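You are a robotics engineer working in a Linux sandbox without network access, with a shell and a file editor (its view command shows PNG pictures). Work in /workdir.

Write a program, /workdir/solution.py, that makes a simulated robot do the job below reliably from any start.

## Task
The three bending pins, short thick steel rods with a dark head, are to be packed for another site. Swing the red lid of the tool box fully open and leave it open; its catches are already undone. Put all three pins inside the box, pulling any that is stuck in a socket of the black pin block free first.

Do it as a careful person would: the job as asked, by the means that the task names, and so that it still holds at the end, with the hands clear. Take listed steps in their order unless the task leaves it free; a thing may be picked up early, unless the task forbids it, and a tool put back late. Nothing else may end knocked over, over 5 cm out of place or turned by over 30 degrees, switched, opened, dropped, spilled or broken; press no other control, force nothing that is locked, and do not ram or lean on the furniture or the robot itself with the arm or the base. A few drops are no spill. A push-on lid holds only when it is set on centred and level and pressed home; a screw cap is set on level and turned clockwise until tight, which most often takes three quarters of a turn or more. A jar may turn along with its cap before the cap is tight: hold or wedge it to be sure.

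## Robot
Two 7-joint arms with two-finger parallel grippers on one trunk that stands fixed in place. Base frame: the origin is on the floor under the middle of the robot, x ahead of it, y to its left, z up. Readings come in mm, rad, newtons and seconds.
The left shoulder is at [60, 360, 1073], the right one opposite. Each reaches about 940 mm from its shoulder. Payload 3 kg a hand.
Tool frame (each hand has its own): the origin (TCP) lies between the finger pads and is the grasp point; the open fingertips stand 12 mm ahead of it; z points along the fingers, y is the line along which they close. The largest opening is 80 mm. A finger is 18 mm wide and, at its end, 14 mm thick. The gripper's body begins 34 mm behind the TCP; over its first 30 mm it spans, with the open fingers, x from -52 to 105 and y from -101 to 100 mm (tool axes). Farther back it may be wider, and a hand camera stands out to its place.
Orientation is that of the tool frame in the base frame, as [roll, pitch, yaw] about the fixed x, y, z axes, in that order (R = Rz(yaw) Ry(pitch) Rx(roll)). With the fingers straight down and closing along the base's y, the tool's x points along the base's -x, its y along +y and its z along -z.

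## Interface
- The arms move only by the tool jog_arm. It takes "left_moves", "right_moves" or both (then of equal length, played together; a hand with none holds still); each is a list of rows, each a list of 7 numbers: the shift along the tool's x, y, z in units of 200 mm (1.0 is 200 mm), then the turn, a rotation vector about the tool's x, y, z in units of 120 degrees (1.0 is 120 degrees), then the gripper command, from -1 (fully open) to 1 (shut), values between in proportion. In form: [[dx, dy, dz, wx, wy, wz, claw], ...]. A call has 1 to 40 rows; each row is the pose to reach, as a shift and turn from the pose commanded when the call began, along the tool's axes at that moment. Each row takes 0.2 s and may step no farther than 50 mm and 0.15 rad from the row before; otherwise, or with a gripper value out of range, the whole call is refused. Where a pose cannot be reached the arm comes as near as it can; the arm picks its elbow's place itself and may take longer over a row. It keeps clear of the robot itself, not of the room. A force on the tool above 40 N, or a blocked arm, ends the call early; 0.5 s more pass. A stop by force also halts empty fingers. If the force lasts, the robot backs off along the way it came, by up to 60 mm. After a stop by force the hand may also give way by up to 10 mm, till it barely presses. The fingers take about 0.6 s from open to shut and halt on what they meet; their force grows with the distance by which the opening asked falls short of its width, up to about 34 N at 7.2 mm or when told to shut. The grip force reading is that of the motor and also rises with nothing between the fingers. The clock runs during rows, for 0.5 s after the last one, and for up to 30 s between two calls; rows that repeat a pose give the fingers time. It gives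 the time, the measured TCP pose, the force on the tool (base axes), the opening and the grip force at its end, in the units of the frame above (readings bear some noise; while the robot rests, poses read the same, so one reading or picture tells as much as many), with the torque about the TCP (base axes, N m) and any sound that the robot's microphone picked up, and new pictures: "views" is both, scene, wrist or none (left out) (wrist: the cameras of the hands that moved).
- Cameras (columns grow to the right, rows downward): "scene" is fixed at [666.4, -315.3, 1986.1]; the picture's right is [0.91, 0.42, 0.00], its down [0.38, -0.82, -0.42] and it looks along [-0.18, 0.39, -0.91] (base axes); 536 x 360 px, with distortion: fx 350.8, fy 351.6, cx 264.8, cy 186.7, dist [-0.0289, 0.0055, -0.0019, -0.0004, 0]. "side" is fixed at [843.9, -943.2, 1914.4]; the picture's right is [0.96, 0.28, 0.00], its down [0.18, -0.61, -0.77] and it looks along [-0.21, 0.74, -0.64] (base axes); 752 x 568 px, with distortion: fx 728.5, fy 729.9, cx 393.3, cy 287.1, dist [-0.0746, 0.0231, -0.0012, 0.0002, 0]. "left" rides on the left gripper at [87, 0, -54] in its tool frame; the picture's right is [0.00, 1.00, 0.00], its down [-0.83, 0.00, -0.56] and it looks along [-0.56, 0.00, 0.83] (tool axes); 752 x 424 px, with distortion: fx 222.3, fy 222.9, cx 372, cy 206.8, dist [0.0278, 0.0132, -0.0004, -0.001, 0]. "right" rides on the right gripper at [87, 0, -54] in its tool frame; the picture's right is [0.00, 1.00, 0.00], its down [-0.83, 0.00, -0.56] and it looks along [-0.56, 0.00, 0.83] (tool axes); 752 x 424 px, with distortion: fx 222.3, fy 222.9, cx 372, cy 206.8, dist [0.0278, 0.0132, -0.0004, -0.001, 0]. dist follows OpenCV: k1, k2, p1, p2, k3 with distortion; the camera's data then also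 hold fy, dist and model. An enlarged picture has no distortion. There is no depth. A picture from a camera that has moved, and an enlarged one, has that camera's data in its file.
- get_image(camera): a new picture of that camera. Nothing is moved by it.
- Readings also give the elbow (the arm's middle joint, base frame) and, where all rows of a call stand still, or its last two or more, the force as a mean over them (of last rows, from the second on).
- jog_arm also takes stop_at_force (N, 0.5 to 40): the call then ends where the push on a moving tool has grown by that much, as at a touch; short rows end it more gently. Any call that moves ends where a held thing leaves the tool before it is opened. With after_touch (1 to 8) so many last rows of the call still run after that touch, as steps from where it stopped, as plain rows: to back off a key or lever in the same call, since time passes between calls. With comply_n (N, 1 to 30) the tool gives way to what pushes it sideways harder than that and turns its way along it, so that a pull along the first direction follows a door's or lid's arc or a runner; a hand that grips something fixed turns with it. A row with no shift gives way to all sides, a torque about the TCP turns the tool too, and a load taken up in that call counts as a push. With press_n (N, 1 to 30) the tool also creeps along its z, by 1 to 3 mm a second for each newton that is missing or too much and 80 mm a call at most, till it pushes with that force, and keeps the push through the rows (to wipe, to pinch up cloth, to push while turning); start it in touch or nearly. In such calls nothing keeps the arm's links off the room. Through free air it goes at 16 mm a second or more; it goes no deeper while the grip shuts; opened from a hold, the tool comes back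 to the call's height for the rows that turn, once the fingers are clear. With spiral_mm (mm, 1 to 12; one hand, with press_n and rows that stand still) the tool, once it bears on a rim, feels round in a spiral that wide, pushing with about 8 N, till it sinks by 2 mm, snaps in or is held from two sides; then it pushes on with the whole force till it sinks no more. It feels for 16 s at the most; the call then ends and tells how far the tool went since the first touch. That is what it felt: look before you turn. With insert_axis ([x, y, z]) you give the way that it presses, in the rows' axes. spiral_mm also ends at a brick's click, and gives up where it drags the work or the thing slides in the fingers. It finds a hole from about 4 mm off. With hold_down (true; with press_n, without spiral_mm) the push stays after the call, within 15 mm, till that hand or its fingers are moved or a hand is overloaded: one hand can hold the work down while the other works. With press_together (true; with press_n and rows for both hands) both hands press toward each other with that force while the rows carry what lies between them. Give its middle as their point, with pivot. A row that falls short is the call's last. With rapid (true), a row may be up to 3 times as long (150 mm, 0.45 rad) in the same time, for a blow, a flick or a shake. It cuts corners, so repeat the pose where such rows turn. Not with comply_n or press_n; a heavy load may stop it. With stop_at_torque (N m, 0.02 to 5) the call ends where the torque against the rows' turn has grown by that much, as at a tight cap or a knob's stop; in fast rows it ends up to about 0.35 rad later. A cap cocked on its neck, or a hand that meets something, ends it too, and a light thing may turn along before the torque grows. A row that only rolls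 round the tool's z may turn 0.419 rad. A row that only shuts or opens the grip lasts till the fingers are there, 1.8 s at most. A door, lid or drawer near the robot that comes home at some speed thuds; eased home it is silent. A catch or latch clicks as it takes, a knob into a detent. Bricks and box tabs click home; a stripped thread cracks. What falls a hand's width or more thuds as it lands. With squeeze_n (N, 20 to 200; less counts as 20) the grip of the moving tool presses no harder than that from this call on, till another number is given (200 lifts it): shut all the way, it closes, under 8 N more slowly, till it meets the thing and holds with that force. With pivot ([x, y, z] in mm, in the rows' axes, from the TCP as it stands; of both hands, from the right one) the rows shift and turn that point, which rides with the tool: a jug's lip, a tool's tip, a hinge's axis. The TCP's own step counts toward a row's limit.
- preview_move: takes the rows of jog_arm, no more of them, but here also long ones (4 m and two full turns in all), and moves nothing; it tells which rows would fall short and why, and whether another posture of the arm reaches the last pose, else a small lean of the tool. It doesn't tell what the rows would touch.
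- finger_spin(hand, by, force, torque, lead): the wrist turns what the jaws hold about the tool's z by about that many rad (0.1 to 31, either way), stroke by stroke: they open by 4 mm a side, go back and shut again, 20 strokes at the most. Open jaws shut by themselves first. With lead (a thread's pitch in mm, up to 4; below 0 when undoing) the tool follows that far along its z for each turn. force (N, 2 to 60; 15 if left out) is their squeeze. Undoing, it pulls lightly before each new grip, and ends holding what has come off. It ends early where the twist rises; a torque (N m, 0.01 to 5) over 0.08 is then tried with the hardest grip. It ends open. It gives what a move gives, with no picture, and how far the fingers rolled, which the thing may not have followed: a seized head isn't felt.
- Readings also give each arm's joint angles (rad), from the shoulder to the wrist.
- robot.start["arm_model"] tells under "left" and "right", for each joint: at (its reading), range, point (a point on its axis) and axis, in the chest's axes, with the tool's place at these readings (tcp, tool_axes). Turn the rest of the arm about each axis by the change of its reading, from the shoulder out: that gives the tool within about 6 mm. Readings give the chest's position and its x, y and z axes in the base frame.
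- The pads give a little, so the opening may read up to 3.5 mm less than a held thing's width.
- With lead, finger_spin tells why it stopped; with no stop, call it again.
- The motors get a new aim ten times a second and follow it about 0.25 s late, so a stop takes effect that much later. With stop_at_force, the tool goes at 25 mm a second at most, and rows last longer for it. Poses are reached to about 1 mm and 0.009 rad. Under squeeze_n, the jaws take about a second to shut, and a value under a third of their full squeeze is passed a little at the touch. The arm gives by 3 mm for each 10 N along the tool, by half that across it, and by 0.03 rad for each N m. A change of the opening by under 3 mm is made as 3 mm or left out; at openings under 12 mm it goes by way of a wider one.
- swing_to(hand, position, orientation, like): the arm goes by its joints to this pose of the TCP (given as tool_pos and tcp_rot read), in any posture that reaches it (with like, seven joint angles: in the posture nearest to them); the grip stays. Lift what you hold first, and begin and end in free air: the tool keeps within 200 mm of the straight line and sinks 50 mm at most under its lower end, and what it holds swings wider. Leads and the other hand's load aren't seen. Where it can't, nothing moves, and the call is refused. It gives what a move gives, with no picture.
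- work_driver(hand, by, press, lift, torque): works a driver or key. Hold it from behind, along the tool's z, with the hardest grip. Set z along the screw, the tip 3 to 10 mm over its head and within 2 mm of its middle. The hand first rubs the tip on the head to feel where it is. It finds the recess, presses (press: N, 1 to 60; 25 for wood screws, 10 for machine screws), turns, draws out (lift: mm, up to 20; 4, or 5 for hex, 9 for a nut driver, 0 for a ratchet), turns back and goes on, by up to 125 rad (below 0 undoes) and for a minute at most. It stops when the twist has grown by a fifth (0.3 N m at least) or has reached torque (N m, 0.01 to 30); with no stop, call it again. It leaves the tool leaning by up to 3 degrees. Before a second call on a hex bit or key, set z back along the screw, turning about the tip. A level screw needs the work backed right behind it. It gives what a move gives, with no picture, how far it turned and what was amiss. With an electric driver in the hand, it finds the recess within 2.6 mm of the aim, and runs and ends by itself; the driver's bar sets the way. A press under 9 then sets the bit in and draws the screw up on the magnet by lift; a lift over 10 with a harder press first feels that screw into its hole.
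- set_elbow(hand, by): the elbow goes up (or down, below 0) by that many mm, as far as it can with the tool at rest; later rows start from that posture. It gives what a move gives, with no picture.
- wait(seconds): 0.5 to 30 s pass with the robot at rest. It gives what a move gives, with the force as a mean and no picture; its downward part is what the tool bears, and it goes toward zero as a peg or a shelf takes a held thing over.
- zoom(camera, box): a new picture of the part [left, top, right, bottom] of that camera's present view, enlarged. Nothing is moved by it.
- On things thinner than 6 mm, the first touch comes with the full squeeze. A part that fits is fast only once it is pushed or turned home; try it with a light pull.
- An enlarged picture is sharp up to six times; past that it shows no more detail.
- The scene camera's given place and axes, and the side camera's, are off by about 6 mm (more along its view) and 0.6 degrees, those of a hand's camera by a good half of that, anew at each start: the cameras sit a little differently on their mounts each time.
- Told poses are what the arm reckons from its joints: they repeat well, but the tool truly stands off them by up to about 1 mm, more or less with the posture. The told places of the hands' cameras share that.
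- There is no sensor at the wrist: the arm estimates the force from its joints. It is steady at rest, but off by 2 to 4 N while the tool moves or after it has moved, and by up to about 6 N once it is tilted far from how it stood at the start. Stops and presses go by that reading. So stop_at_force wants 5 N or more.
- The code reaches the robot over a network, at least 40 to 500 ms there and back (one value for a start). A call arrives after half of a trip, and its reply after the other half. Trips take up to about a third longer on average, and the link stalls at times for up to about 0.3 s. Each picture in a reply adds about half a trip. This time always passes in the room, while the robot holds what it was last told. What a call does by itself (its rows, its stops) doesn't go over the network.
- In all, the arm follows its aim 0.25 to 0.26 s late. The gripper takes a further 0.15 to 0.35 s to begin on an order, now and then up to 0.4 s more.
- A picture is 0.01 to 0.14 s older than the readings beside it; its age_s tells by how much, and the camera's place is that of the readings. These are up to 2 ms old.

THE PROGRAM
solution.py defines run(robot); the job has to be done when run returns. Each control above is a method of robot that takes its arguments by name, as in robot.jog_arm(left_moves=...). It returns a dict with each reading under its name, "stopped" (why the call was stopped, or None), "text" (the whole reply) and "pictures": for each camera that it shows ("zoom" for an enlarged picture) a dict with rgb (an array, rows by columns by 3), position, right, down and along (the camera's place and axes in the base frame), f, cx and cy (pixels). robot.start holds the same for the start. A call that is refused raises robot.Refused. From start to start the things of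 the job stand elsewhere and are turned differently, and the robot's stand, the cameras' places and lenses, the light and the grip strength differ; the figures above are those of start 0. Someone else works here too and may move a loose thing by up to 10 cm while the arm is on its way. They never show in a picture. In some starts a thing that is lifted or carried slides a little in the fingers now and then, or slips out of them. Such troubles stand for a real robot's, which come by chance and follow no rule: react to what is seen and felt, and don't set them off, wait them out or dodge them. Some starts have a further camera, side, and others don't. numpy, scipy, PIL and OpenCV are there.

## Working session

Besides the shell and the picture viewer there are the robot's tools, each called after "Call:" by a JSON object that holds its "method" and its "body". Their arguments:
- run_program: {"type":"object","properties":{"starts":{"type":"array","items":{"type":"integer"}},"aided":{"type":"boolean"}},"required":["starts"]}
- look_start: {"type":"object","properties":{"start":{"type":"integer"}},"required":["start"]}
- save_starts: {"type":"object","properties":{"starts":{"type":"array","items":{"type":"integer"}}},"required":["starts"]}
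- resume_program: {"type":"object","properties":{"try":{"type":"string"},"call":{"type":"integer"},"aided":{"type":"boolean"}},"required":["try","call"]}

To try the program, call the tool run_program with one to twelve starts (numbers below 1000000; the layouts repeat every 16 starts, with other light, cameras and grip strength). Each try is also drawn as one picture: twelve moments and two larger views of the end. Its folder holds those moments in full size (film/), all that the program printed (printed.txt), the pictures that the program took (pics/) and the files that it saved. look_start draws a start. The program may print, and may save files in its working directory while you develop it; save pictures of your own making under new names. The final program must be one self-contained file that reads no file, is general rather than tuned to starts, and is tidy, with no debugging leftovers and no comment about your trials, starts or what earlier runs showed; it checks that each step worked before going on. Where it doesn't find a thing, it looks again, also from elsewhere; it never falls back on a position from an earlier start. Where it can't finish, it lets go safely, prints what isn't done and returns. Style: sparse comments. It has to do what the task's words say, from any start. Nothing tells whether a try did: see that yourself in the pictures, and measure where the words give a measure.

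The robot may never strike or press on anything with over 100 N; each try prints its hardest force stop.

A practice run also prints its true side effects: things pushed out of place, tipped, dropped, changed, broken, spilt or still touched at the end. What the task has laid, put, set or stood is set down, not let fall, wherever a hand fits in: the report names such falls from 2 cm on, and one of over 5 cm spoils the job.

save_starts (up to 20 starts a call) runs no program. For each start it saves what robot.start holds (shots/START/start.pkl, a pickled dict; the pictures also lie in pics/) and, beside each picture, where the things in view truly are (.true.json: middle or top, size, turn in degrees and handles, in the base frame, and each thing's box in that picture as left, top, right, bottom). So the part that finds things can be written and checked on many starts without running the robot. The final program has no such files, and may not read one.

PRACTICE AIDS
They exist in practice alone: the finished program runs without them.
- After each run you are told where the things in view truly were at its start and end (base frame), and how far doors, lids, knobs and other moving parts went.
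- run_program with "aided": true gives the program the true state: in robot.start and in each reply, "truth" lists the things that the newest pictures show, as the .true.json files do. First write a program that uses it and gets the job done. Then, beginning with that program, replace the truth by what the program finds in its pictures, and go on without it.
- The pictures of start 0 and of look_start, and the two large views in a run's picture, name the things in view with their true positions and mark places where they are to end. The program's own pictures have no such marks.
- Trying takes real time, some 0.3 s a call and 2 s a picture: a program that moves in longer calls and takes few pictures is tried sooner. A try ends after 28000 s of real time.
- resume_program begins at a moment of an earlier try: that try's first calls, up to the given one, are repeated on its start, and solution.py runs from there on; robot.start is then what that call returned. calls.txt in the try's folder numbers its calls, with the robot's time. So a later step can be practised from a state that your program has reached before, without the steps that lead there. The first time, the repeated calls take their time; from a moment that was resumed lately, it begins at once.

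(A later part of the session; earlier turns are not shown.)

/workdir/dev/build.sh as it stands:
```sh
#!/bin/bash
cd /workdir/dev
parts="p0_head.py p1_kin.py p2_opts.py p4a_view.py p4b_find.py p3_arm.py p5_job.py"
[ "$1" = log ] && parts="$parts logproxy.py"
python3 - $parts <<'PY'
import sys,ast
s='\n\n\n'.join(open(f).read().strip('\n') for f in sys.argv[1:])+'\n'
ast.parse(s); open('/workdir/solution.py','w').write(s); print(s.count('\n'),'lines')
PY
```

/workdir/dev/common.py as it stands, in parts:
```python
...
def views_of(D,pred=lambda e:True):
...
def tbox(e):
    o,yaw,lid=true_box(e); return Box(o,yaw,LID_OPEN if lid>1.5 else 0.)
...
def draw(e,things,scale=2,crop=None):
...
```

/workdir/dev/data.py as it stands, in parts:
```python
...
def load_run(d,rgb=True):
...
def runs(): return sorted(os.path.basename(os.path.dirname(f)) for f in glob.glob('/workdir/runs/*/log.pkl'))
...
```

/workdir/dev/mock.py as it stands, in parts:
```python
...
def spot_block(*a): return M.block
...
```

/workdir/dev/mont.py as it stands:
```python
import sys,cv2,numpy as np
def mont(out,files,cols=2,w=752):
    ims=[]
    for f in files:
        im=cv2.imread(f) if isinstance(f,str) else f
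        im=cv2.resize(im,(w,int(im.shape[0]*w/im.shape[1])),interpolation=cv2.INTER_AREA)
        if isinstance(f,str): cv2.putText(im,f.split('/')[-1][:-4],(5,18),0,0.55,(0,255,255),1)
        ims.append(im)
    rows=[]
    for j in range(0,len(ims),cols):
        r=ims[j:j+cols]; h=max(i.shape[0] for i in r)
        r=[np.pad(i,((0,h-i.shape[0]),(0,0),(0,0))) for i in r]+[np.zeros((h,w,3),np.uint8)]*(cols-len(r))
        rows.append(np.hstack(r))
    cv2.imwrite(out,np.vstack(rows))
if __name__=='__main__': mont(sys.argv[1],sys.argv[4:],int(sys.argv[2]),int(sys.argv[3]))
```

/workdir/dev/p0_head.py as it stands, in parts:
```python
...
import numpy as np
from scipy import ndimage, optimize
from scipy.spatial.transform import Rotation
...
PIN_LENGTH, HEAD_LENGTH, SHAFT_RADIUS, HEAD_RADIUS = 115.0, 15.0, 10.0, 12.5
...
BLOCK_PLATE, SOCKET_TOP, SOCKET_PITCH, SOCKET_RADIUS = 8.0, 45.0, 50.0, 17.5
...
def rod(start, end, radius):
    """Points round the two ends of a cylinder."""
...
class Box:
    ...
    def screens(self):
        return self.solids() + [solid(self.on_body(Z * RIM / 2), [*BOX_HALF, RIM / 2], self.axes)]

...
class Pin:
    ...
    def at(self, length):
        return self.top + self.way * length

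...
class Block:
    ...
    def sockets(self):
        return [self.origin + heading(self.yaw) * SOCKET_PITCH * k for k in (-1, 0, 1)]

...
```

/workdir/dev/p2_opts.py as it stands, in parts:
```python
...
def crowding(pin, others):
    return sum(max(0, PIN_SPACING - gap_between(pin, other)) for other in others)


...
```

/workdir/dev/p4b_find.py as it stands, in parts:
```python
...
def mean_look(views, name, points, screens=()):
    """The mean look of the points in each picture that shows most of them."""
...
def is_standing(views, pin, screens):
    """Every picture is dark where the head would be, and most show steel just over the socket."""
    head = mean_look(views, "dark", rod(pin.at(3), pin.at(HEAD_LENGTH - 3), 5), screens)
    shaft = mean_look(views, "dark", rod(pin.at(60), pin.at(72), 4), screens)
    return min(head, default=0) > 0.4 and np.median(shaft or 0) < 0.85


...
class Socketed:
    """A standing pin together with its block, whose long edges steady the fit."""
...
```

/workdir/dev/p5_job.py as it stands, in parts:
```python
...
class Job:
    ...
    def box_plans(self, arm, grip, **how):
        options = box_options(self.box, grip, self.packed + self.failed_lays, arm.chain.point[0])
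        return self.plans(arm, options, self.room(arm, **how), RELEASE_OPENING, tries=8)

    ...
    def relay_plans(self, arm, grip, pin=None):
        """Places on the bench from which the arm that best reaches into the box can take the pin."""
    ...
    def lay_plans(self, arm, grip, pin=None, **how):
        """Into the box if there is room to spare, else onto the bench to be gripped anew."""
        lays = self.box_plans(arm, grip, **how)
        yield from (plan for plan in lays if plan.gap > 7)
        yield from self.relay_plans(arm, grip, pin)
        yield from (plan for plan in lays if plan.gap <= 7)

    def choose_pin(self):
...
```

```bash
cd /workdir/dev; cat mock.py mockrun.py logproxy.py showlog.py; cat t_find4.py common.py data.py; ls ../runs
```

```text
import pickle,json,time,sys
np.set_printoptions(precision=2,suppress=True,linewidth=160)
class Mock:
    class Refused(Exception): pass
    def __init__(s,i,box=None):
        s.start=st=pickle.load(open(f'/workdir/shots/{i}/start.pkl','rb'))
        T=sum([json.load(open(f'/workdir/shots/{i}/pics/000_{c}.true.json'))['things'] for c in('scene','right','left')],[])
        b=[o for o in T if o['name']=='tool box'][0]; yaw=(b['yaw']-90)*DEG; s.box=box or Box(np.array([*b['centre'][:2],900.])-3*heading(yaw),yaw)
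        cs=sorted({tuple(o['centre']) for o in T if o['name']=='bending pin'},key=lambda c:c[1])
        s.pins=[Pin(np.array(c)+Z*57.5,-Z) if c[2]>940 else Pin(np.array(c)-Y*57.5,Y) for c in cs]
        s.block=Block(np.array([*np.mean([p.top for p in s.pins if p.upright],0)[:2],900]),np.pi/2); k=s.block.origin
        s.clutter={n:solid(k+c,h) for n,c,h in(('jug',[154,215,0],[60,60,150]),('oil',[174,376,0],[32,58,250]),('spray',[160,561,0],[42,45,255]),('vbase',[-310,648,0],[112,93,40]),('vice',[-335,650,0],[85,60,100]),('dish',[-178,-280,0],[68,75,42]),('stand',[0,-260,0],[15,15,158]))}
        s.ch={h:Chain(st,h) for h in('left','right')}; s.q={h:s.ch[h].rest.copy() for h in s.ch}; s.op={h:80. for h in s.ch}; s.held={h:None for h in s.ch}
        s.t=0; s.n=0; st.update(s.reply()); s.trace=[]; s.slip=None
    def pose(s,h): p,R=s.ch[h].forward(s.q[h]); return p[0],R[0]
    def reply(s):
        r={'stopped':None,'text':'','clock':s.t}; s.n+=1
        for h in s.ch:
            p,R=s.pose(h); r.update({h+'_tool_pos':p,h+'_tcp_rot':Rotation.from_matrix(R).as_euler('xyz'),h+'_joint angles':s.q[h],h+'_opening':s.op[h],h+'_ft_force':[0,0,0]})
        return r
    def get_image(s,camera): return {'pictures':{camera:None}}
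    def swing_to(s,hand,position,orientation,like):
        for q in np.linspace(s.q[hand],like,7): s.trace.append((hand,q,s.held[hand] not in(None,'lid'),s.op[hand]))
        s.q[hand]=np.array(like); s.t+=2.2; return s.reply()
    def jog_arm(s,**kw):
        h='left' if 'left_moves' in kw else 'right'; rows=np.array(kw[h+'_moves']); p0,R0=s.pose(h); assert 0<len(rows)<=40
        for r in rows:
            s.q[h]=s.ch[h].solve(s.q[h][None],p0+R0@r[:3]*200,R0@turn(r[3:6],120*DEG),4)[0][0]; s.t+=.3; s.trace.append((h,s.q[h],False,s.op[h]))
        p,R=s.pose(h); want=(1-rows[-1,6])*40
        if want<5 and s.held[h] is None:
            s.op[h]=0
            if np.linalg.norm(p-s.box.on_lid(TAB))<15: s.held[h]='lid'; s.op[h]=70
            for q in s.pins:
                if distance_to(p[None],q.solids())[0]<2: s.held[h]=(q,(q.top-p)@R,q.way@R); s.op[h]=19; s.pins=[x for x in s.pins if x is not q]; break
        elif want>=5:
            if s.held[h]=='lid': s.box=replace(s.box,lid=LID_OPEN if p[2]>1200 else 0)
            elif s.held[h]:
                q,t,w=s.held[h]; d=np.linalg.norm(t); way=unit((R@w)*[1,1,0]); s.pins.append(Pin(p-way*d-Z*3,way))
            s.held[h]=None; s.op[h]=want
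        return s.reply()
    def near(s):
        out={}
        for h in s.ch:
            Q=np.array([t[1] for t in s.trace if t[0]==h]); c,r=s.ch[h].spheres(Q,s.ch[h].hand_spheres(50)[0]); r=r.copy(); r[:len(s.ch[h].arm_spheres[0])]-=12
            for n,o in s.clutter.items(): out[n]=min(out.get(n,999),(distance_to(c,[o])-r).min())
        P=np.array([s.ch[h].forward(q)[0][0] for h,q,held,op in s.trace if held]).reshape(-1,3); P=P[~s.box.covers(P)]
        return ' '.join(f'{n}{v:.0f}' for n,v in out.items() if v<45)+(f' edge{(P[:,0]-s.block.origin[0]+345).min():.0f}({((P[:,0]-s.block.origin[0]+345)<30).mean():.2f}) top{P[:,2].max()-900:.0f}' if len(P) else '')
class HandCamera:
    def __init__(s,p): pass
    def view(s,*a): return 'view'
def fit(views,thing,*a,**k): return M.box,1.
def spot_box(*a): return M.box
refind_box=spot_box
def spot_block(*a): return M.block
def standing_pins(*a): return [p for p in M.pins if p.upright]
def lying_pins(*a): return [p for p in M.pins if not p.upright and not M.box.covers(p.middle)]
def packed_pins(*a): return [p for p in M.pins if M.box.covers(p.middle)]
def refind_pin(view,pin,*a): return min([p for p in M.pins if np.linalg.norm(p.middle-pin.middle)<150],key=lambda p:np.linalg.norm(p.middle-pin.middle),default=None)
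class Worktop(Worktop):
    def __init__(s,*a):
        k=M.block.origin; s.extent=solid(k+[-50,0,0],[300,800,1e4]); g=k+np.array([[x,y,0] for x in range(-265,100,30) for y in range(-300,600,30)])
        s.spots=g[distance_to(g+Z*5,list(M.clutter.values()))>80]
exec(''.join(open(f'/workdir/dev/{f}.py').read()+'\n' for f in ['p0_head','p1_kin','p2_opts','p4a_view','p4b_find','p3_arm','p5_job','mock']))
def traced(name,fmt):
    f=getattr(Job,name)
    def g(self,*a,**k):
        r=f(self,*a,**k); out.append(fmt(self,a,r)); return r
    setattr(Job,name,g)
last={}
ot=Job.travel
def tr(self,arm,plans):
    p=ot(self,arm,plans); last['p']=p; last['a']=arm.side[0]; return p
Job.travel=tr
traced('open_lid',lambda s,a,r:f"lid{last['a']}{np.round(np.array(last['p'].note)/[DEG,DEG,1]).astype(int)}g{last['p'].gap:.0f}")
traced('pick',lambda s,a,r:f"|{last['a']}({last['p'].note.slope/DEG:.0f},{last['p'].note.reach:.0f})g{last['p'].gap:.0f}")
def fl(s,a,_):
    r=last['p'].note; return (f"box({s.box.local(r.middle)[1]:.0f})" if s.box.covers(r.middle) else f"relay({r.middle[0]:.0f},{r.middle[1]:.0f})")+f"g{last['p'].gap:.0f}"
traced('lay',fl)
def print2(*a): out.append(' '.join(map(str,a))[:60]) if not str(a[0]).startswith('Done') else None
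import builtins; print=print2
def go(i,box=None,edit=None):
    global M,out
    out=[]; M=Mock(i,box); t0=time.time()
    if edit: edit(M)
    run(M)
    builtins.print(i,sum(bool(M.box.covers(p.middle)) for p in M.pins),f'{M.t:.0f}s cpu{time.time()-t0:.0f}',*out,'#',M.near(),flush=True)
if __name__=='__main__':
    for i in map(int,sys.argv[1:] or range(16)): go(i)


import pickle as _pk, time as _time, traceback as _tb, sys as _sys
class _Log:
    def __init__(s,robot):
        s._r=robot; s.start=robot.start; s.Refused=robot.Refused; s.log=[('start','',{},s._strip(robot.start),0)]; s.t0=_time.process_time()
    def _strip(s,rep):
        d={k:v for k,v in rep.items() if k!='pictures'}
        d['pictures']={n:{k:v for k,v in p.items() if k!='rgb'} for n,p in (rep.get('pictures') or {}).items()}
        return d
    def __getattr__(s,name):
        f=getattr(s._r,name)
        def g(**kw):
            st=[x.name for x in _tb.extract_stack()[:-1]]; st=st[max([0]+[i for i,n in enumerate(st) if n=='run']):]
            t=_time.process_time()-s.t0
            try: rep=f(**kw)
            except s.Refused as e:
                s.log.append((name,'/'.join(st[1:]),kw,{'refused':str(e)},t)); s.t0=_time.process_time(); raise
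            s.log.append((name,'/'.join(st[1:]),kw,s._strip(rep),t)); s.t0=_time.process_time()
            return rep
        return g
NOTES=[]
_run=run
def run(robot):
    r=_Log(robot)
    try: _run(r)
    except Exception: print(_tb.format_exc()[-1500:])
    finally:
        _pk.dump({'log':r.log,'notes':NOTES},open('log.pkl','wb'))
import pickle,sys,numpy as np,glob
np.set_printoptions(precision=1,suppress=True,linewidth=200)
d=sys.argv[1]; L=pickle.load(open(glob.glob(f'/workdir/runs/{d}/**/log.pkl',recursive=True)[0],'rb'))
a=int(sys.argv[2]) if len(sys.argv)>2 else 0; b=int(sys.argv[3]) if len(sys.argv)>3 else 9999
for i,(name,st,kw,rep,cpu) in enumerate(L['log']):
    if not a<=i<=b: continue
    h=kw.get('hand') or kw.get('camera') or ('left' if 'left_moves' in kw else 'right')
    s=f"{i} {rep.get('clock','')} {name[:4]} {h[0]} {'/'.join(x for x in st.split('/') if x not in('do','jog','swing','g','view'))} cpu{cpu:.1f}"
    if 'refused' in rep: print(s,'REFUSED',rep['refused']); continue
    if h+'_tool_pos' in rep and name not in('get_image','zoom'):
        s+=f" p{np.round(rep[h+'_tool_pos']).astype(int)} F{np.round(rep[h+'_ft_force']).astype(int)} op{rep[h+'_opening']}"
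        if name=='swing_to': s+=f" dq{np.abs(np.array(kw['like'])-rep[h+'_joint angles']).max():.2f}"
        else: s+=f" n{len(kw.get(h+'_moves',[]))}"
    if rep.get('stopped'): s+=' STOP '+str(rep['stopped'])
    s+=' '.join(x for x in rep.get('text','').split('\n') if 'heard' in x.lower())
    if name in('get_image','zoom') and 'truth' in rep: s+=' '+str([[int(v) for v in o['centre']] for o in rep['truth'] if o['name']=='bending pin'])
    print(s)
for n in L['notes']:
    if a<=n[0]<=b: print(*n)
exec(open('/workdir/dev/common.py').read())
ims=[]
for r in (sys.argv[1:] or [x for x in runs() if x>='006']):
    D=views_of(load_run(r)); blk=None; out=[]; fp=miss=n=0
    S=[e for e in D if 'look_over' in e['tag']][:2]; b=tbox(S[0]); V=[e['view'] for e in S]; blk=spot_block(V,b); st=standing_pins(V,b,blk)
    ly=lying_pins(V,b.screens()+blk.solids()+sum([p.solids() for p in st],[]),BENCH_MIDDLE+Z*911,BENCH_HALF)
    V2=[e['view'] for e in D if e['i']<=S[-1]['i']]
    W=Worktop(V2,b,st+ly); top=TopView(V2,BENCH_MIDDLE+Z*900,BENCH_HALF,b.screens())
    im=cv2.cvtColor((top.layer('wood')*255).astype(np.uint8),cv2.COLOR_GRAY2BGR); im[np.abs(W.margin(top.points))<3]=(0,0,255)
    for p in W.spots: cv2.circle(im,(int((p[1]+750)/3),int((p[0]-250)/3)),2,(0,160,0),-1)
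    ims.append(im[::-1,::-1].copy())
    print(r,'block',blk.origin.round(),len(st),len(ly),'spots',len(W.spots),'z',fit(V2,b,10,(X,Y,Z))[0].origin[2].round(1))
    for e in D:
        if 'look' not in e['tag'] and e['i']>0: continue
        b=tbox(e); P=[c for c,t,y in tpins(e) if t>45 and not b.holds(c) and c[2]>890]
        L=lying_pins([e['view']],b.screens()+blk.solids()+sum([p.solids() for p in st],[]),BENCH_MIDDLE+Z*911,BENCH_HALF)
        bad=[p.middle.round() for p in L if min([np.linalg.norm(p.middle-c) for c in P],default=99)>25]
        out.append(f"{e['i']}{'b' if 'at_box' in e['tag'] else ''}:{len(L)-len(bad)}/{len(P)}"+(f' FP{bad}' if bad else ''))
    print('   ',*out)
mont('/workdir/view/m_c.png',ims[:8],2,750)
import sys,time; sys.path.insert(0,'/workdir/dev')
from data import *
from mont import mont
import os
exec(''.join(open(f'/workdir/dev/{f}.py').read() for f in ['p0_head','p4a_view','p4b_find'] if os.path.exists(f'/workdir/dev/{f}.py')))
def views_of(D,pred=lambda e:True):
    cams={}; out=[]
    for e in D:
        if e['cam'] in('left','right'):
            c=cams.setdefault(e['cam'],None) or HandCamera(e['pic']); cams[e['cam']]=c
            if pred(e) or len(c.mounts)<3:
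                e['view']=c.view(e['pic'],e['pose'],e['opening']); e['camera']=c
                if pred(e): out.append(e)
    return out
def tbox(e):
    o,yaw,lid=true_box(e); return Box(o,yaw,LID_OPEN if lid>1.5 else 0.)
def tpins(e):
    return [(np.array(o['centre'],float),o['tilt'],o['yaw']) for o in e.get('pins',e['truth']) if o['name']=='bending pin']
def draw(e,things,scale=2,crop=None):
    im=cv2.resize(e['pic']['rgb'][:,:,::-1],None,fx=scale,fy=scale,interpolation=cv2.INTER_CUBIC); v=e['view']
    for t in things:
        for nm,(a,b) in t.edges(v):
            uv,seen=v.project(a)
            for u in ((uv+.5)*scale-.5)[seen]: cv2.circle(im,tuple(np.round(u).astype(int)),1,(0,255,0),-1)
    if crop is not None:
        u=((v.project(crop[0][None])[0][0]+.5)*scale).astype(int); w,h=crop[1:]
        im=np.pad(im,((h,h),(w,w),(0,0))); u=np.clip(u,0,[752*scale-1,424*scale-1]); im=im[u[1]+h//2:u[1]+h//2+h,u[0]+w//2:u[0]+w//2+w].copy()
    cv2.putText(im,f"{e['run'][-6:]} {e['i']}{e['cam'][0]}",(5,18),0,.55,(0,255,255),1)
    return im

import textwrap; exec(textwrap.dedent(open('/workdir/dev/onlevel.txt').read())); View.on_level=on_level
Box.holds=lambda s,p: bool(s.covers(p)) and p[2]<s.origin[2]+RIM
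def wrap(a): return (a/DEG+180)%360-180
import pickle,glob,json,os,cv2,numpy as np
from scipy.spatial.transform import Rotation
np.set_printoptions(precision=2,suppress=True,linewidth=170)
def _pose(r,h): return np.array(r[h+'_tool_pos'],float),Rotation.from_euler('xyz',r[h+'_tcp_rot']).as_matrix()
def load_run(d,rgb=True):
    d=d if d.startswith('/') else '/workdir/runs/'+d
    L=pickle.load(open(d+'/log.pkl','rb'))['log']; files=sorted(f for f in glob.glob(d+'/pics/*.png')); out=[]; last=L[0][3]
    files=[f for f in files if not os.path.basename(f).startswith('000_')]
    known={}
    for i,(name,st,kw,rep,cpu) in enumerate(L):
        if 'left_tool_pos' in rep: last=rep
        for o in rep.get('truth',[]):
            if o['name'].startswith('tool box'): known[o['name']]=o
        for cam,p in rep.get('pictures',{}).items():
            f=f'{d}/pics/000_{cam}.png' if i==0 else files.pop(0)
            assert f.endswith(cam+'.png'),(f,cam)
            p=dict(p); h=kw.get('camera',cam)
            if rgb: p['rgb']=cv2.imread(f)[:,:,::-1].copy()
            e=dict(i=i,file=f,cam=cam,hand=h,tag=st,pic=p,truth=rep.get('truth',[]),known=dict(known),run=os.path.basename(d))
            if h in('left','right'): e.update(opening=last[h+'_opening'],pose=_pose(last,h))
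            out.append(e)
    return out
def load_shot(n):
    s=pickle.load(open(f'/workdir/shots/{n}/start.pkl','rb')); out=[]
    T={c:json.load(open(f'/workdir/shots/{n}/pics/000_{c}.true.json'))['things'] for c in s['pictures']}
    known={o['name']:o for t in T.values() for o in t if o['name'].startswith('tool box')}
    allp=list({tuple(o['centre']):o for t in T.values() for o in t if o['name']=='bending pin'}.values())
    for cam,p in s['pictures'].items():
        e=dict(i=0,file=f'/workdir/shots/{n}/pics/000_{cam}.png',cam=cam,hand=cam,tag='',pic=p,truth=T[cam],known=known,pins=allp,run=f'shot{n}')
        if cam in('left','right'): e.update(opening=s[cam+'_opening'],pose=_pose(s,cam))
        out.append(e)
    return out
def runs(): return sorted(os.path.basename(os.path.dirname(f)) for f in glob.glob('/workdir/runs/*/log.pkl'))
def shots(): return sorted(int(x) for x in os.listdir('/workdir/shots'))
def true_box(e):
    lid=e['known']['tool box lid']; b=e['known'].get('tool box')
    ax=np.array(lid['axis'],float); ax/=np.linalg.norm(ax); n=np.cross([0,0,1.],ax)
    yaw=np.arctan2(n[1],n[0])
    o=np.array(lid['pivot'])+n*105.5; o[2]=900
    return o,yaw,np.radians(lid['now'])
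002_start0
003_start5
004_start5
005_start5
006_start16
006_start19
006_start22
006_start28
```

```bash
cd /workdir/dev; python3 - <<'E'
s=open('p5_job.py').read()
s=s.replace('''        lays = self.box_plans(arm, grip, **how)
        yield from (plan for plan in lays if plan.gap > 7)
        yield from self.relay_plans(arm, grip, pin)
        yield from (plan for plan in lays if plan.gap <= 7)
''','''        lays = self.box_plans(arm, grip, **how)
        yield from (plan for plan in lays if plan.gap > 7 and crowding(plan.note, self.packed) < 5)
        yield from self.relay_plans(arm, grip, pin)
        yield from sorted(lays, key=lambda plan: crowding(plan.note, self.packed) > 20)
''')
open('p5_job.py','w').write(s)
s=open('p0_head.py').read()
s=s.replace('from scipy import ndimage, optimize','from scipy import ndimage')
open('p0_head.py','w').write(s)
E
grep -n "optimize" p*.py; (python3 mockrun.py 8 10 3 6 > /tmp/m1.txt 2>&1 &) ; timeout 500 python3 t_find4.py; cat /tmp/m1.txt
```

```text
006_start16 block [798. -80. 900.] 3 1 spots 162 z 900.5
    0:1/1 0:1/1 4b:0/1 9:1/1 12:1/1 15:1/1 37b:0/1 57b:1/1 61:1/1 64:1/1 67:1/1 129b:0/0
006_start19 block [ 750. -130.  900.] 2 1 spots 136 z 901.5
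    0:1/1 FP[array([ 974., -350.,  911.])] 0:1/1 5b:1/1 9:1/1 12:1/1 15:1/1 36b:0/1 54b:0/1 59:1/1 62:1/1 65:1/1 88b:0/1 92:0/1 95:0/1 98:0/1 FP[array([ 990., -266.,  911.])] 112b:0/0 115:0/0 118:0/0 127b:0/0 130:0/0 132:0/0 141b:0/0 149:0/0 152:0/0 155:0/0 247b:0/0 251:0/0 254:0/0 257:0/0 262b:0/0 266:0/0 269:0/0 272:0/0 277b:0/0 281:0/0 284:0/0 287:0/0 292b:0/0 297:0/0 300:0/0 303:0/0
006_start22 block [ 747. -179.  900.] 2 1 spots 150 z 899.5
    0:1/1 FP[array([ 953., -301.,  911.]), array([ 968., -397.,  911.])] 0:1/1 4b:1/1 8:1/1 11:1/1 14:1/1 35b:0/1 174b:0/0
006_start28 block [ 750. -130.  900.] 2 1 spots 109 z 901.6
    0:1/1 FP[array([ 995., -358.,  911.]), array([ 996., -263.,  911.]), array([ 981., -304.,  911.])] 0:1/1 4b:1/1 FP[array([ 776., -486.,  911.])] 8:1/1 11:1/1 14:1/1 36b:1/1 97b:0/0 FP[array([ 777., -488.,  911.])]
8 3 221s cpu24 lidl[40  0 -1]g14 |r(65,87)g14 box(68)g11 |r(65,87)g14 relay(483,-160)g14 |r(0,60)g14 box(20)g12 |l(0,50)g14 box(-36)g12 # vice37 dish31 edge59(0.00) top491
10 3 196s cpu19 lidl[40  0 -1]g14 |r(65,87)g14 box(66)g13 |l(0,50)g14 box(-4)g12 |l(45,87)g2 box(-70)g8 # vice3 dish31 edge28(0.03) top503
3 3 276s cpu36 lidl[30 30  1]g14 |l(0,50)g14 box(76)g12 |r(65,87)g14 relay(513,-220)g14 |l(0,60)g14 box(28)g12 |r(65,87)g14 relay(513,-220)g14 |l(0,60)g14 box(-20)g12 # dish22 edge102(0.00) top420
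```

```bash
cd /workdir/dev; cat > t_st.py <<'E'
exec(open('/workdir/dev/common.py').read())
ims=[]
for r in (sys.argv[1:] or [x for x in runs() if x>='006']):
    D=views_of(load_run(r))
    S=[e for e in D if 'look_over' in e['tag']][:2]; b=tbox(S[0]); V=[e['view'] for e in S]; blk=spot_block(V,b)
    pins=[Pin(s + Z * (BLOCK_PLATE + PIN_LENGTH), -Z) for s in blk.sockets()]
    for pin in pins:
        print(r,pin.top.round(),'head',np.round(mean_look(V,"dark",rod(pin.at(3), pin.at(HEAD_LENGTH - 3), 5), b.screens()),2),'shaft',np.round(mean_look(V,"dark",rod(pin.at(60), pin.at(72), 4), b.screens()),2), 'mid wood',np.round(mean_look(V,"wood",rod(pin.at(25), pin.at(60), 4), b.screens()),2))
    for e in S: ims.append(draw(e,pins,5,(blk.origin+Z*60,500,400)))
mont('/workdir/view/m_c.png',ims[:8],4,400)
E
python3 t_st.py; cat /tmp/m1.txt
```

```text
006_start16 [ 798. -130. 1023.] head [0.99] shaft [0.14 0.07] mid wood [0.94 0.74]
006_start16 [ 798.  -80. 1023.] head [0.42] shaft [0.56 0.87] mid wood [1.   0.82]
006_start16 [ 798.  -30. 1023.] head [1.] shaft [0.6  0.42] mid wood [0.75 0.82]
006_start19 [ 750. -180. 1023.] head [1. 1.] shaft [0.29 0.24] mid wood [0.81 0.66]
006_start19 [ 750. -130. 1023.] head [0. 0.] shaft [0.71 0.99] mid wood [0.95 0.51]
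006_start19 [ 750.  -80. 1023.] head [1.   0.99] shaft [0.46 0.64] mid wood [0.85 0.77]
006_start22 [ 747. -229. 1023.] head [0.96 1.  ] shaft [0.16 0.29] mid wood [0.64 0.55]
006_start22 [ 747. -179. 1023.] head [0. 0.] shaft [0.55 1.  ] mid wood [0.99 0.52]
006_start22 [ 746. -129. 1023.] head [0.99 0.99] shaft [0.31 0.39] mid wood [0.71 0.52]
006_start28 [ 750. -180. 1023.] head [0.99 0.99] shaft [0.29 0.26] mid wood [0.84 0.64]
006_start28 [ 750. -130. 1023.] head [0. 0.] shaft [0.73 0.99] mid wood [0.92 0.53]
006_start28 [ 750.  -80. 1023.] head [0.99 0.99] shaft [0.55 0.63] mid wood [0.91 0.81]
8 3 221s cpu24 lidl[40  0 -1]g14 |r(65,87)g14 box(68)g11 |r(65,87)g14 relay(483,-160)g14 |r(0,60)g14 box(20)g12 |l(0,50)g14 box(-36)g12 # vice37 dish31 edge59(0.00) top491
10 3 196s cpu19 lidl[40  0 -1]g14 |r(65,87)g14 box(66)g13 |l(0,50)g14 box(-4)g12 |l(45,87)g2 box(-70)g8 # vice3 dish31 edge28(0.03) top503
3 3 276s cpu36 lidl[30 30  1]g14 |l(0,50)g14 box(76)g12 |r(65,87)g14 relay(513,-220)g14 |l(0,60)g14 box(28)g12 |r(65,87)g14 relay(513,-220)g14 |l(0,60)g14 box(-20)g12 # dish22 edge102(0.00) top420
```

View /workdir/view/m_c.png

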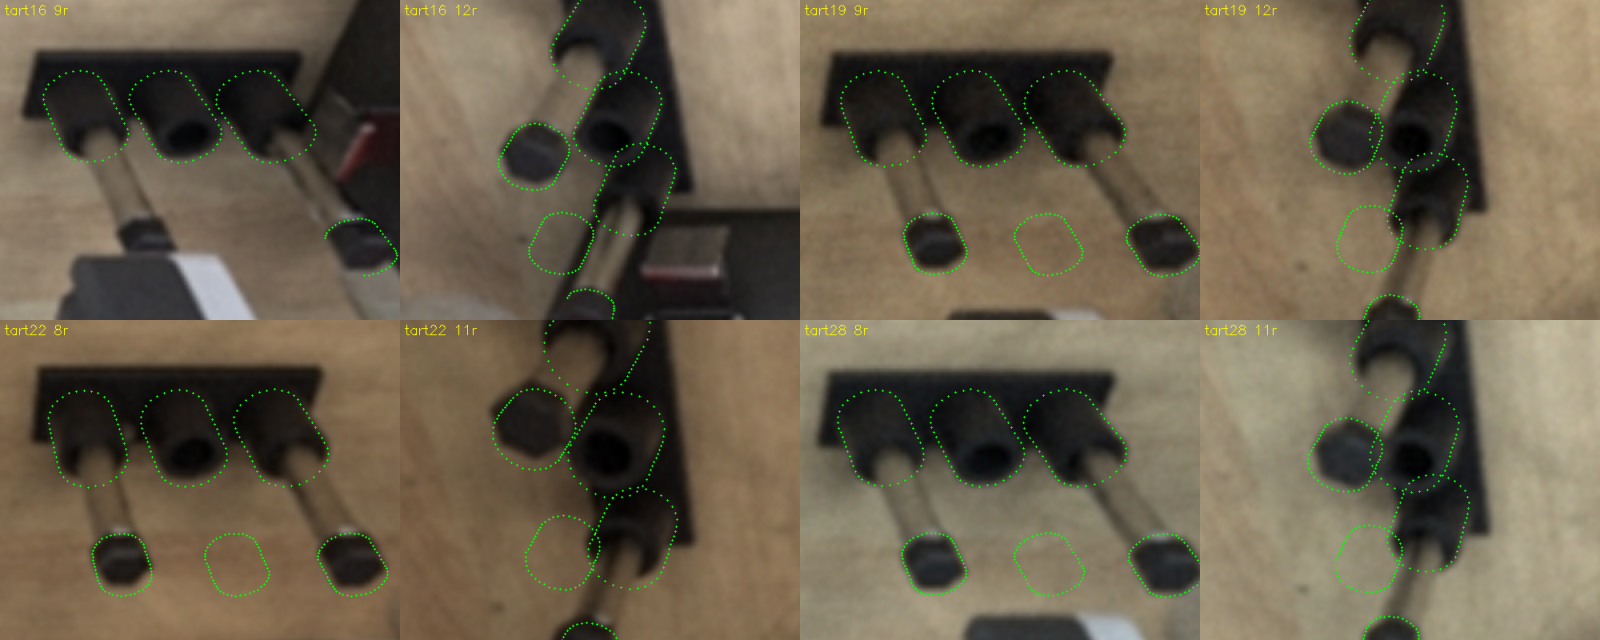

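```bash
cd /workdir/dev; cat > t_st2.py <<'E'
exec(open('/workdir/dev/common.py').read())
for r in (sys.argv[1:] or [x for x in runs() if x>='006']):
    D=views_of(load_run(r))
    S=[e for e in D if 'look_over' in e['tag']][:2]; b=tbox(S[0]); V=[e['view'] for e in S]; blk=spot_block(V,b)
    pins=[Pin(s + Z * (BLOCK_PLATE + PIN_LENGTH), -Z) for s in blk.sockets()]
    for e in D:
        if 'pick' not in e['tag']: continue
        pin=min(pins,key=lambda p:np.linalg.norm(p.top-e['pose'][0]))
        if np.linalg.norm(pin.top-e['pose'][0])>110: continue
        f,share=fit([e['view']], Socketed(pin, blk), 10, turns=(), screens=tbox(e).screens()); pin=f.pin; V=[e['view']]
        print(r,e['i'],pin.top.round(),round(share,2),'head',np.round(mean_look(V,"dark",rod(pin.at(3), pin.at(HEAD_LENGTH - 3), 5), b.screens()),2),'shaft',np.round(mean_look(V,"dark",rod(pin.at(60), pin.at(72), 4), b.screens()),2))
E
python3 t_st2.py; cat /tmp/m1.txt | tail -1
```

```text
006_start16 71 [ 798. -130. 1023.] 0.54 head [0.99] shaft [0.31]
006_start16 73 [ 798. -131. 1023.] 0.55 head [0.96] shaft [0.15]
006_start16 107 [ 798.  -31. 1023.] 0.59 head [0.91] shaft [0.43]
006_start16 109 [ 798.  -30. 1023.] 0.52 head [0.98] shaft [0.44]
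006_start19 161 [ 749. -180. 1023.] 0.57 head [1.] shaft [0.33]
006_start19 163 [ 749. -180. 1023.] 0.57 head [1.] shaft [0.25]
006_start19 206 [ 748. -130. 1023.] 0.42 head [0.33] shaft [1.]
006_start19 208 [ 748.  -80. 1023.] 0.57 head [0.99] shaft [0.6]
006_start22 41 [ 746. -231. 1023.] 0.57 head [1.] shaft [0.31]
006_start22 43 [ 746. -231. 1023.] 0.58 head [0.96] shaft [0.08]
006_start22 130 [ 749. -182. 1023.] 0.49 head [0.92] shaft [0.87]
006_start22 132 [ 749. -131. 1023.] 0.55 head [0.95] shaft [0.34]
006_start28 42 [ 746.  -82. 1023.] 0.59 head [0.97] shaft [0.15]
006_start28 44 [ 747.  -81. 1023.] 0.57 head [0.94] shaft [0.19]
006_start28 63 [ 747. -131. 1023.] 0.41 head [0.2] shaft [0.69]
006_start28 65 [ 746. -180. 1023.] 0.55 head [1.] shaft [0.48]
3 3 276s cpu36 lidl[30 30  1]g14 |l(0,50)g14 box(76)g12 |r(65,87)g14 relay(513,-220)g14 |l(0,60)g14 box(28)g12 |r(65,87)g14 relay(513,-220)g14 |l(0,60)g14 box(-20)g12 # dish22 edge102(0.00) top420
```

```bash
cd /workdir/dev; sed -i 's/return min(head, default=0) > 0.4 and/return min(head, default=0) > 0.65 and/' p4b_find.py; cat /tmp/m1.txt | tail -2; pgrep -af mockrun; ./build.sh log; python3 -m pyflakes ../solution.py 2>/dev/null | head
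```

```text
3 3 276s cpu36 lidl[30 30  1]g14 |l(0,50)g14 box(76)g12 |r(65,87)g14 relay(513,-220)g14 |l(0,60)g14 box(28)g12 |r(65,87)g14 relay(513,-220)g14 |l(0,60)g14 box(-20)g12 # dish22 edge102(0.00) top420
6 3 313s cpu43 lidl[30 15  1]g14 |r(65,87)g14 relay(543,-180)g14 |l(0,60)g14 box(44)g12 |r(0,60)g14 relay(543,-210)g14 |l(0,60)g14 box(-4)g12 |r(65,87)g14 relay(573,-180)g14 |l(0,50)g14 box(-52)g12 # dish21 edge69(0.00) top435
1451 lines
```

Call:
{"method": "run_program", "body": {"starts": [208,209,210,211,212,213,214,215], "aided": true}}

```text
start 208: the program ran to its end; ended at 298 s after 124 calls; force stops 0; side effects: none; picture: runs/009_start208/film.png
truly, at the start (base frame, mm): tool box lid middle [643.0, 109.0, 1067.0], turned to -0.0 degrees (shut 0.0, open 105.0); bending pin middle [798.0, -130.0, 965.0], turned 0.0 degrees; tool box middle [643.0, 110.0, 963.0], turned 0.0 degrees; bending pin middle [798.0, -30.0, 965.0], turned 0.0 degrees; bending pin middle [620.0, -217.0, 910.0], turned 0.0 degrees; left tool box catch middle [532.0, -23.0, 986.0], turned to 90.0 degrees (shut 0.0, open 90.0)
truly, at the end (base frame, mm): tool box lid middle [638.0, 289.0, 1118.0], turned to 105.0 degrees (shut 0.0, open 105.0); bending pin middle [572.0, 111.0, 915.0], turned -157.0 degrees; tool box middle [640.0, 111.0, 963.0], turned 1.0 degrees; bending pin middle [694.0, 133.0, 915.0], turned 1.0 degrees; bending pin middle [614.0, 135.0, 914.0], turned 23.0 degrees
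truly, parts that move: tool box lid turns from 0 (shut) to 105 (open) degrees: -0 at the start, -0 to 105 on the way, 105 at the end; left tool box catch turns from 0 (shut) to 90 (open) degrees: 90 at the start, 90 to 90 on the way, 90 at the end; right tool box catch turns from 0 (shut) to 90 (open) degrees: 90 at the start, 90 to 90 on the way, 90 at the end; vice jaw slides from 0 (shut) to 80 (open) mm: -0 at the start, -0 to -0 on the way, -0 at the end; anti-spatter spray bottle trigger turns from 0 (shut) to 20 (open) degrees: -0 at the start, -0 to -0 on the way, -0 at the end
Trouble: the pin slipped out of the fingers
Done: the lid is open and the pins are in the box

start 209: the program ran to its end; ended at 244 s after 111 calls; force stops 0; side effects: none; picture: runs/009_start209/film.png
truly, at the start (base frame, mm): tool box lid middle [472.0, 111.0, 1067.0], turned to -0.0 degrees (shut 0.0, open 105.0); bending pin middle [698.0, -180.0, 965.0], turned 0.0 degrees; tool box middle [473.0, 111.0, 963.0], turned -91.0 degrees; bending pin middle [698.0, -80.0, 965.0], turned 0.0 degrees; bending pin middle [520.0, -267.0, 910.0], turned 0.0 degrees
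truly, at the end (base frame, mm): tool box lid middle [652.0, 110.0, 1118.0], turned to 105.0 degrees (shut 0.0, open 105.0); bending pin middle [473.0, 39.0, 915.0], turned 88.0 degrees; tool box middle [475.0, 114.0, 963.0], turned -91.0 degrees; bending pin middle [476.0, 151.0, 914.0], turned 109.0 degrees; bending pin middle [450.0, 86.0, 914.0], turned 88.0 degrees; vice jaw middle [358.0, 510.0, 970.0], slid to -0.0 (shut 0.0, open 80.0); vice screw bar middle [283.0, 510.0, 946.0], turned to -0.0 degrees (shut 0.0, open 200.0)
truly, parts that move: tool box lid turns from 0 (shut) to 105 (open) degrees: -0 at the start, -0 to 105 on the way, 105 at the end; right tool box catch turns from 0 (shut) to 90 (open) degrees: 90 at the start, 90 to 90 on the way, 90 at the end; left tool box catch turns from 0 (shut) to 90 (open) degrees: 90 at the start, 90 to 90 on the way, 90 at the end; vice jaw slides from 0 (shut) to 80 (open) mm: -0 at the start, -0 to -0 on the way, -0 at the end; vice screw bar turns from 0 (shut) to 200 (open) degrees: -0 at the start, -0 to -0 on the way, -0 at the end; left workbench drawer slides from 0 (shut) to 415 (open) mm: 0 at the start, 0 to 0 on the way, 0 at the end; right workbench drawer slides from 0 (shut) to 415 (open) mm: 0 at the start, 0 to 0 on the way, 0 at the end
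Trouble: the tab is not where it was
Done: the lid is open and the pins are in the box

start 210: the program ran to its end; ended at 268 s after 112 calls; force stops 0; side effects: none; picture: runs/009_start210/film.png
truly, at the start (base frame, mm): tool box lid middle [511.0, 193.0, 1067.0], turned to -0.0 degrees (shut 0.0, open 105.0); bending pin middle [698.0, -180.0, 965.0], turned 0.0 degrees; tool box middle [513.0, 193.0, 963.0], turned -110.0 degrees; bending pin middle [698.0, -80.0, 965.0], turned 0.0 degrees; bending pin middle [520.0, -267.0, 910.0], turned 0.0 degrees
truly, at the end (base frame, mm): tool box lid middle [680.0, 133.0, 1118.0], turned to 105.0 degrees (shut 0.0, open 105.0); bending pin middle [496.0, 126.0, 914.0], turned 73.0 degrees; tool box middle [513.0, 194.0, 963.0], turned -110.0 degrees; bending pin middle [505.0, 165.0, 915.0], turned 71.0 degrees; bending pin middle [562.0, 256.0, 915.0], turned 70.0 degrees; vice jaw middle [358.0, 510.0, 970.0], slid to -0.0 (shut 0.0, open 80.0); vice screw bar middle [283.0, 510.0, 946.0], turned to -0.0 degrees (shut 0.0, open 200.0); left tool box catch middle [428.0, 344.0, 986.0], turned to 90.0 degrees (shut 0.0, open 90.0)
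truly, parts that move: tool box lid turns from 0 (shut) to 105 (open) degrees: -0 at the start, -0 to 105 on the way, 105 at the end; left tool box catch turns from 0 (shut) to 90 (open) degrees: 90 at the start, 90 to 90 on the way, 90 at the end; right tool box catch turns from 0 (shut) to 90 (open) degrees: 90 at the start, 90 to 90 on the way, 90 at the end; vice jaw slides from 0 (shut) to 80 (open) mm: -0 at the start, -0 to -0 on the way, -0 at the end; vice screw bar turns from 0 (shut) to 200 (open) degrees: -0 at the start, -0 to -0 on the way, -0 at the end; left workbench drawer slides from 0 (shut) to 415 (open) mm: 0 at the start, 0 to 0 on the way, 0 at the end; anti-spatter spray bottle trigger turns from 0 (shut) to 20 (open) degrees: -0 at the start, -0 to -0 on the way, -0 at the end; right workbench drawer slides from 0 (shut) to 415 (open) mm: 0 at the start, 0 to 0 on the way, 0 at the end
Trouble: the pin has been moved
Done: the lid is open and the pins are in the box

start 211: the program ran to its end; ended at 253 s after 97 calls; force stops 0; side effects: none; picture: runs/009_start211/film.png
truly, at the start (base frame, mm): tool box lid middle [559.0, 191.0, 1067.0], turned to -0.0 degrees (shut 0.0, open 105.0); bending pin middle [748.0, -180.0, 965.0], turned 0.0 degrees; tool box middle [559.0, 190.0, 963.0], turned 171.0 degrees; bending pin middle [748.0, -80.0, 965.0], turned 0.0 degrees; bending pin middle [570.0, -267.0, 910.0], turned 0.0 degrees; right tool box catch middle [470.0, 338.0, 986.0], turned to 90.0 degrees (shut 0.0, open 90.0)
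truly, at the end (base frame, mm): tool box lid middle [529.0, 14.0, 1118.0], turned to 105.0 degrees (shut 0.0, open 105.0); bending pin middle [748.0, -180.0, 965.0], turned 0.0 degrees; tool box middle [557.0, 189.0, 963.0], turned 171.0 degrees; bending pin middle [620.0, -251.0, 911.0], turned 77.0 degrees; bending pin middle [621.0, -330.0, 911.0], turned 2.0 degrees; vice jaw middle [408.0, 510.0, 970.0], slid to -0.0 (shut 0.0, open 80.0); vice screw bar middle [333.0, 510.0, 946.0], turned to -0.0 degrees (shut 0.0, open 200.0)
truly, parts that move: tool box lid turns from 0 (shut) to 105 (open) degrees: -0 at the start, -0 to 105 on the way, 105 at the end; right tool box catch turns from 0 (shut) to 90 (open) degrees: 90 at the start, 90 to 90 on the way, 90 at the end; left tool box catch turns from 0 (shut) to 90 (open) degrees: 90 at the start, 90 to 90 on the way, 90 at the end; vice jaw slides from 0 (shut) to 80 (open) mm: -0 at the start, -0 to -0 on the way, -0 at the end; vice screw bar turns from 0 (shut) to 200 (open) degrees: -0 at the start, -0 to -0 on the way, -0 at the end; anti-spatter spray bottle trigger turns from 0 (shut) to 20 (open) degrees: -0 at the start, -0 to -0 on the way, -0 at the end
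Trouble: the pin slipped out of the fingers
Trouble: the pin is not where it was
Trouble: no pin can be taken to the box
Trouble: no pin can be taken to the box
Trouble: no pin can be taken to the box
Trouble: the right arm has no clear way
Trouble: the right arm has no clear way
Trouble: the right arm has no clear way
Trouble: the right arm has no clear way
Trouble: the right arm has no clear way
Trouble: the right arm has no clear way
Trouble: the right arm has no clear way
Trouble: the right arm has no clear way
Trouble: the right arm has no clear way
Trouble: the right arm has no clear way
Trouble: the right arm has no clear way
Trouble: the pin slipped out of the fingers
Not done: only 0 of the 3 pins are in the box

start 212: the program ran to its end; ended at 221 s after 99 calls; force stops 0; side effects: none; picture: runs/009_start212/film.png
truly, at the start (base frame, mm): tool box lid middle [522.0, 226.0, 1067.0], turned to -0.0 degrees (shut 0.0, open 105.0); bending pin middle [698.0, -130.0, 965.0], turned 0.0 degrees; tool box middle [521.0, 226.0, 963.0], turned 66.0 degrees; bending pin middle [698.0, -30.0, 965.0], turned 0.0 degrees; bending pin middle [520.0, -217.0, 910.0], turned 0.0 degrees
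truly, at the end (base frame, mm): tool box lid middle [360.0, 302.0, 1118.0], turned to 105.0 degrees (shut 0.0, open 105.0); bending pin middle [492.0, 169.0, 915.0], turned -113.0 degrees; tool box middle [521.0, 228.0, 963.0], turned 65.0 degrees; bending pin middle [513.0, 213.0, 915.0], turned 63.0 degrees; bending pin middle [557.0, 247.0, 915.0], turned -115.0 degrees; vice jaw middle [358.0, 560.0, 970.0], slid to -0.0 (shut 0.0, open 80.0); vice screw bar middle [283.0, 560.0, 946.0], turned to -0.0 degrees (shut 0.0, open 200.0)
truly, parts that move: tool box lid turns from 0 (shut) to 105 (open) degrees: -0 at the start, -0 to 105 on the way, 105 at the end; right tool box catch turns from 0 (shut) to 90 (open) degrees: 90 at the start, 90 to 90 on the way, 90 at the end; left tool box catch turns from 0 (shut) to 90 (open) degrees: 90 at the start, 90 to 90 on the way, 90 at the end; vice jaw slides from 0 (shut) to 80 (open) mm: -0 at the start, -0 to -0 on the way, -0 at the end; vice screw bar turns from 0 (shut) to 200 (open) degrees: -0 at the start, -0 to -0 on the way, -0 at the end; anti-spatter spray bottle trigger turns from 0 (shut) to 20 (open) degrees: -0 at the start, -0 to -0 on the way, -0 at the end
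Done: the lid is open and the pins are in the box

start 213: the program ran to its end; ended at 261 s after 121 calls; force stops 0; side effects: none; picture: runs/009_start213/film.png
truly, at the start (base frame, mm): tool box lid middle [560.0, 232.0, 1067.0], turned to -0.0 degrees (shut 0.0, open 105.0); bending pin middle [748.0, -230.0, 965.0], turned 0.0 degrees; tool box middle [559.0, 234.0, 963.0], turned 15.0 degrees; bending pin middle [748.0, -130.0, 965.0], turned 0.0 degrees; bending pin middle [570.0, -317.0, 910.0], turned 0.0 degrees
truly, at the end (base frame, mm): tool box lid middle [514.0, 405.0, 1118.0], turned to 105.0 degrees (shut 0.0, open 105.0); bending pin middle [528.0, 227.0, 914.0], turned 12.0 degrees; tool box middle [559.0, 234.0, 963.0], turned 15.0 degrees; bending pin middle [486.0, 215.0, 914.0], turned 12.0 degrees; bending pin middle [587.0, 218.0, 915.0], turned 15.0 degrees; vice jaw middle [408.0, 460.0, 970.0], slid to -0.0 (shut 0.0, open 80.0); vice screw bar middle [333.0, 460.0, 946.0], turned to -0.0 degrees (shut 0.0, open 200.0)
truly, parts that move: tool box lid turns from 0 (shut) to 105 (open) degrees: -0 at the start, -0 to 105 on the way, 105 at the end; left tool box catch turns from 0 (shut) to 90 (open) degrees: 90 at the start, 90 to 90 on the way, 90 at the end; right tool box catch turns from 0 (shut) to 90 (open) degrees: 90 at the start, 90 to 90 on the way, 90 at the end; vice jaw slides from 0 (shut) to 80 (open) mm: -0 at the start, -0 to -0 on the way, -0 at the end; vice screw bar turns from 0 (shut) to 200 (open) degrees: -0 at the start, -0 to -0 on the way, -0 at the end; anti-spatter spray bottle trigger turns from 0 (shut) to 20 (open) degrees: -0 at the start, -0 to -0 on the way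, -0 at the end
Trouble: the pin slipped out of the fingers
Done: the lid is open and the pins are in the box

start 214: the program ran to its end; ended at 519 s after 207 calls; force stops 0; side effects: none; picture: runs/009_start214/film.png
truly, at the start (base frame, mm): tool box lid middle [560.0, 180.0, 1067.0], turned to -0.0 degrees (shut 0.0, open 105.0); bending pin middle [748.0, -230.0, 965.0], turned 0.0 degrees; tool box middle [560.0, 179.0, 963.0], turned 157.0 degrees; bending pin middle [748.0, -130.0, 965.0], turned 0.0 degrees; bending pin middle [570.0, -317.0, 910.0], turned 0.0 degrees
truly, at the end (base frame, mm): tool box lid middle [490.0, 15.0, 1118.0], turned to 105.0 degrees (shut 0.0, open 105.0); bending pin middle [527.0, 219.0, 914.0], turned -21.0 degrees; tool box middle [559.0, 179.0, 963.0], turned 157.0 degrees; bending pin middle [645.0, 169.0, 914.0], turned 157.0 degrees; bending pin middle [599.0, 185.0, 914.0], turned 158.0 degrees; vice jaw middle [408.0, 460.0, 970.0], slid to -0.0 (shut 0.0, open 80.0); vice screw bar middle [333.0, 460.0, 946.0], turned to -0.0 degrees (shut 0.0, open 200.0)
truly, parts that move: tool box lid turns from 0 (shut) to 105 (open) degrees: -0 at the start, -0 to 105 on the way, 105 at the end; right tool box catch turns from 0 (shut) to 90 (open) degrees: 90 at the start, 90 to 90 on the way, 90 at the end; left tool box catch turns from 0 (shut) to 90 (open) degrees: 90 at the start, 90 to 90 on the way, 90 at the end; vice jaw slides from 0 (shut) to 80 (open) mm: -0 at the start, -0 to -0 on the way, -0 at the end; anti-spatter spray bottle trigger turns from 0 (shut) to 20 (open) degrees: -0 at the start, -0 to -0 on the way, -0 at the end; vice screw bar turns from 0 (shut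) to 200 (open) degrees: -0 at the start, -0 to -0 on the way, -0 at the end
Trouble: the pin is not where it was
Done: the lid is open and the pins are in the box

start 215: the program ran to its end; ended at 1407 s after 662 calls; force stops 1, the hardest at 40 N; side effects: toolbox was pushed out of place; picture: runs/009_start215/film.png
truly, at the start (base frame, mm): tool box lid middle [592.0, 217.0, 1067.0], turned to -0.0 degrees (shut 0.0, open 105.0); bending pin middle [748.0, -230.0, 965.0], turned 0.0 degrees; tool box middle [592.0, 218.0, 963.0], turned -6.0 degrees; bending pin middle [748.0, -130.0, 965.0], turned 0.0 degrees; bending pin middle [570.0, -317.0, 910.0], turned 0.0 degrees
truly, at the end (base frame, mm): tool box lid middle [446.0, 422.0, 1132.0], turned to 90.9 degrees (shut 0.0, open 105.0); bending pin middle [748.0, -230.0, 965.0], turned 0.0 degrees; tool box middle [447.0, 269.0, 963.0], turned 0.0 degrees; bending pin middle [748.0, -130.0, 965.0], turned 0.0 degrees; bending pin middle [570.0, -317.0, 910.0], turned 0.0 degrees; vice jaw middle [408.0, 460.0, 970.0], slid to 0.0 (shut 0.0, open 80.0); vice screw bar middle [333.0, 460.0, 946.0], turned to 0.7 degrees (shut 0.0, open 200.0)
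truly, parts that move: tool box lid turns from 0 (shut) to 105 (open) degrees: -0 at the start, -0 to 105 on the way, 90.9 at the end; left tool box catch turns from 0 (shut) to 90 (open) degrees: 90 at the start, 90 to 90 on the way, 90 at the end; right tool box catch turns from 0 (shut) to 90 (open) degrees: 90 at the start, 90 to 90 on the way, 90 at the end; anti-spatter spray bottle trigger turns from 0 (shut) to 20 (open) degrees: -0 at the start, -0 to -0 on the way, -0 at the end; vice jaw slides from 0 (shut) to 80 (open) mm: -0 at the start, -0 to -0 on the way, 0 at the end; vice screw bar turns from 0 (shut) to 200 (open) degrees: -0 at the start, -0 to 0.8 on the way, 0.7 at the end
Trouble: the lid did not follow
Trouble: the lid did not follow
Trouble: the lid did not follow
Trouble: the lid did not follow
Not done: the lid is not open; only 0 of the 3 pins are in the box
```

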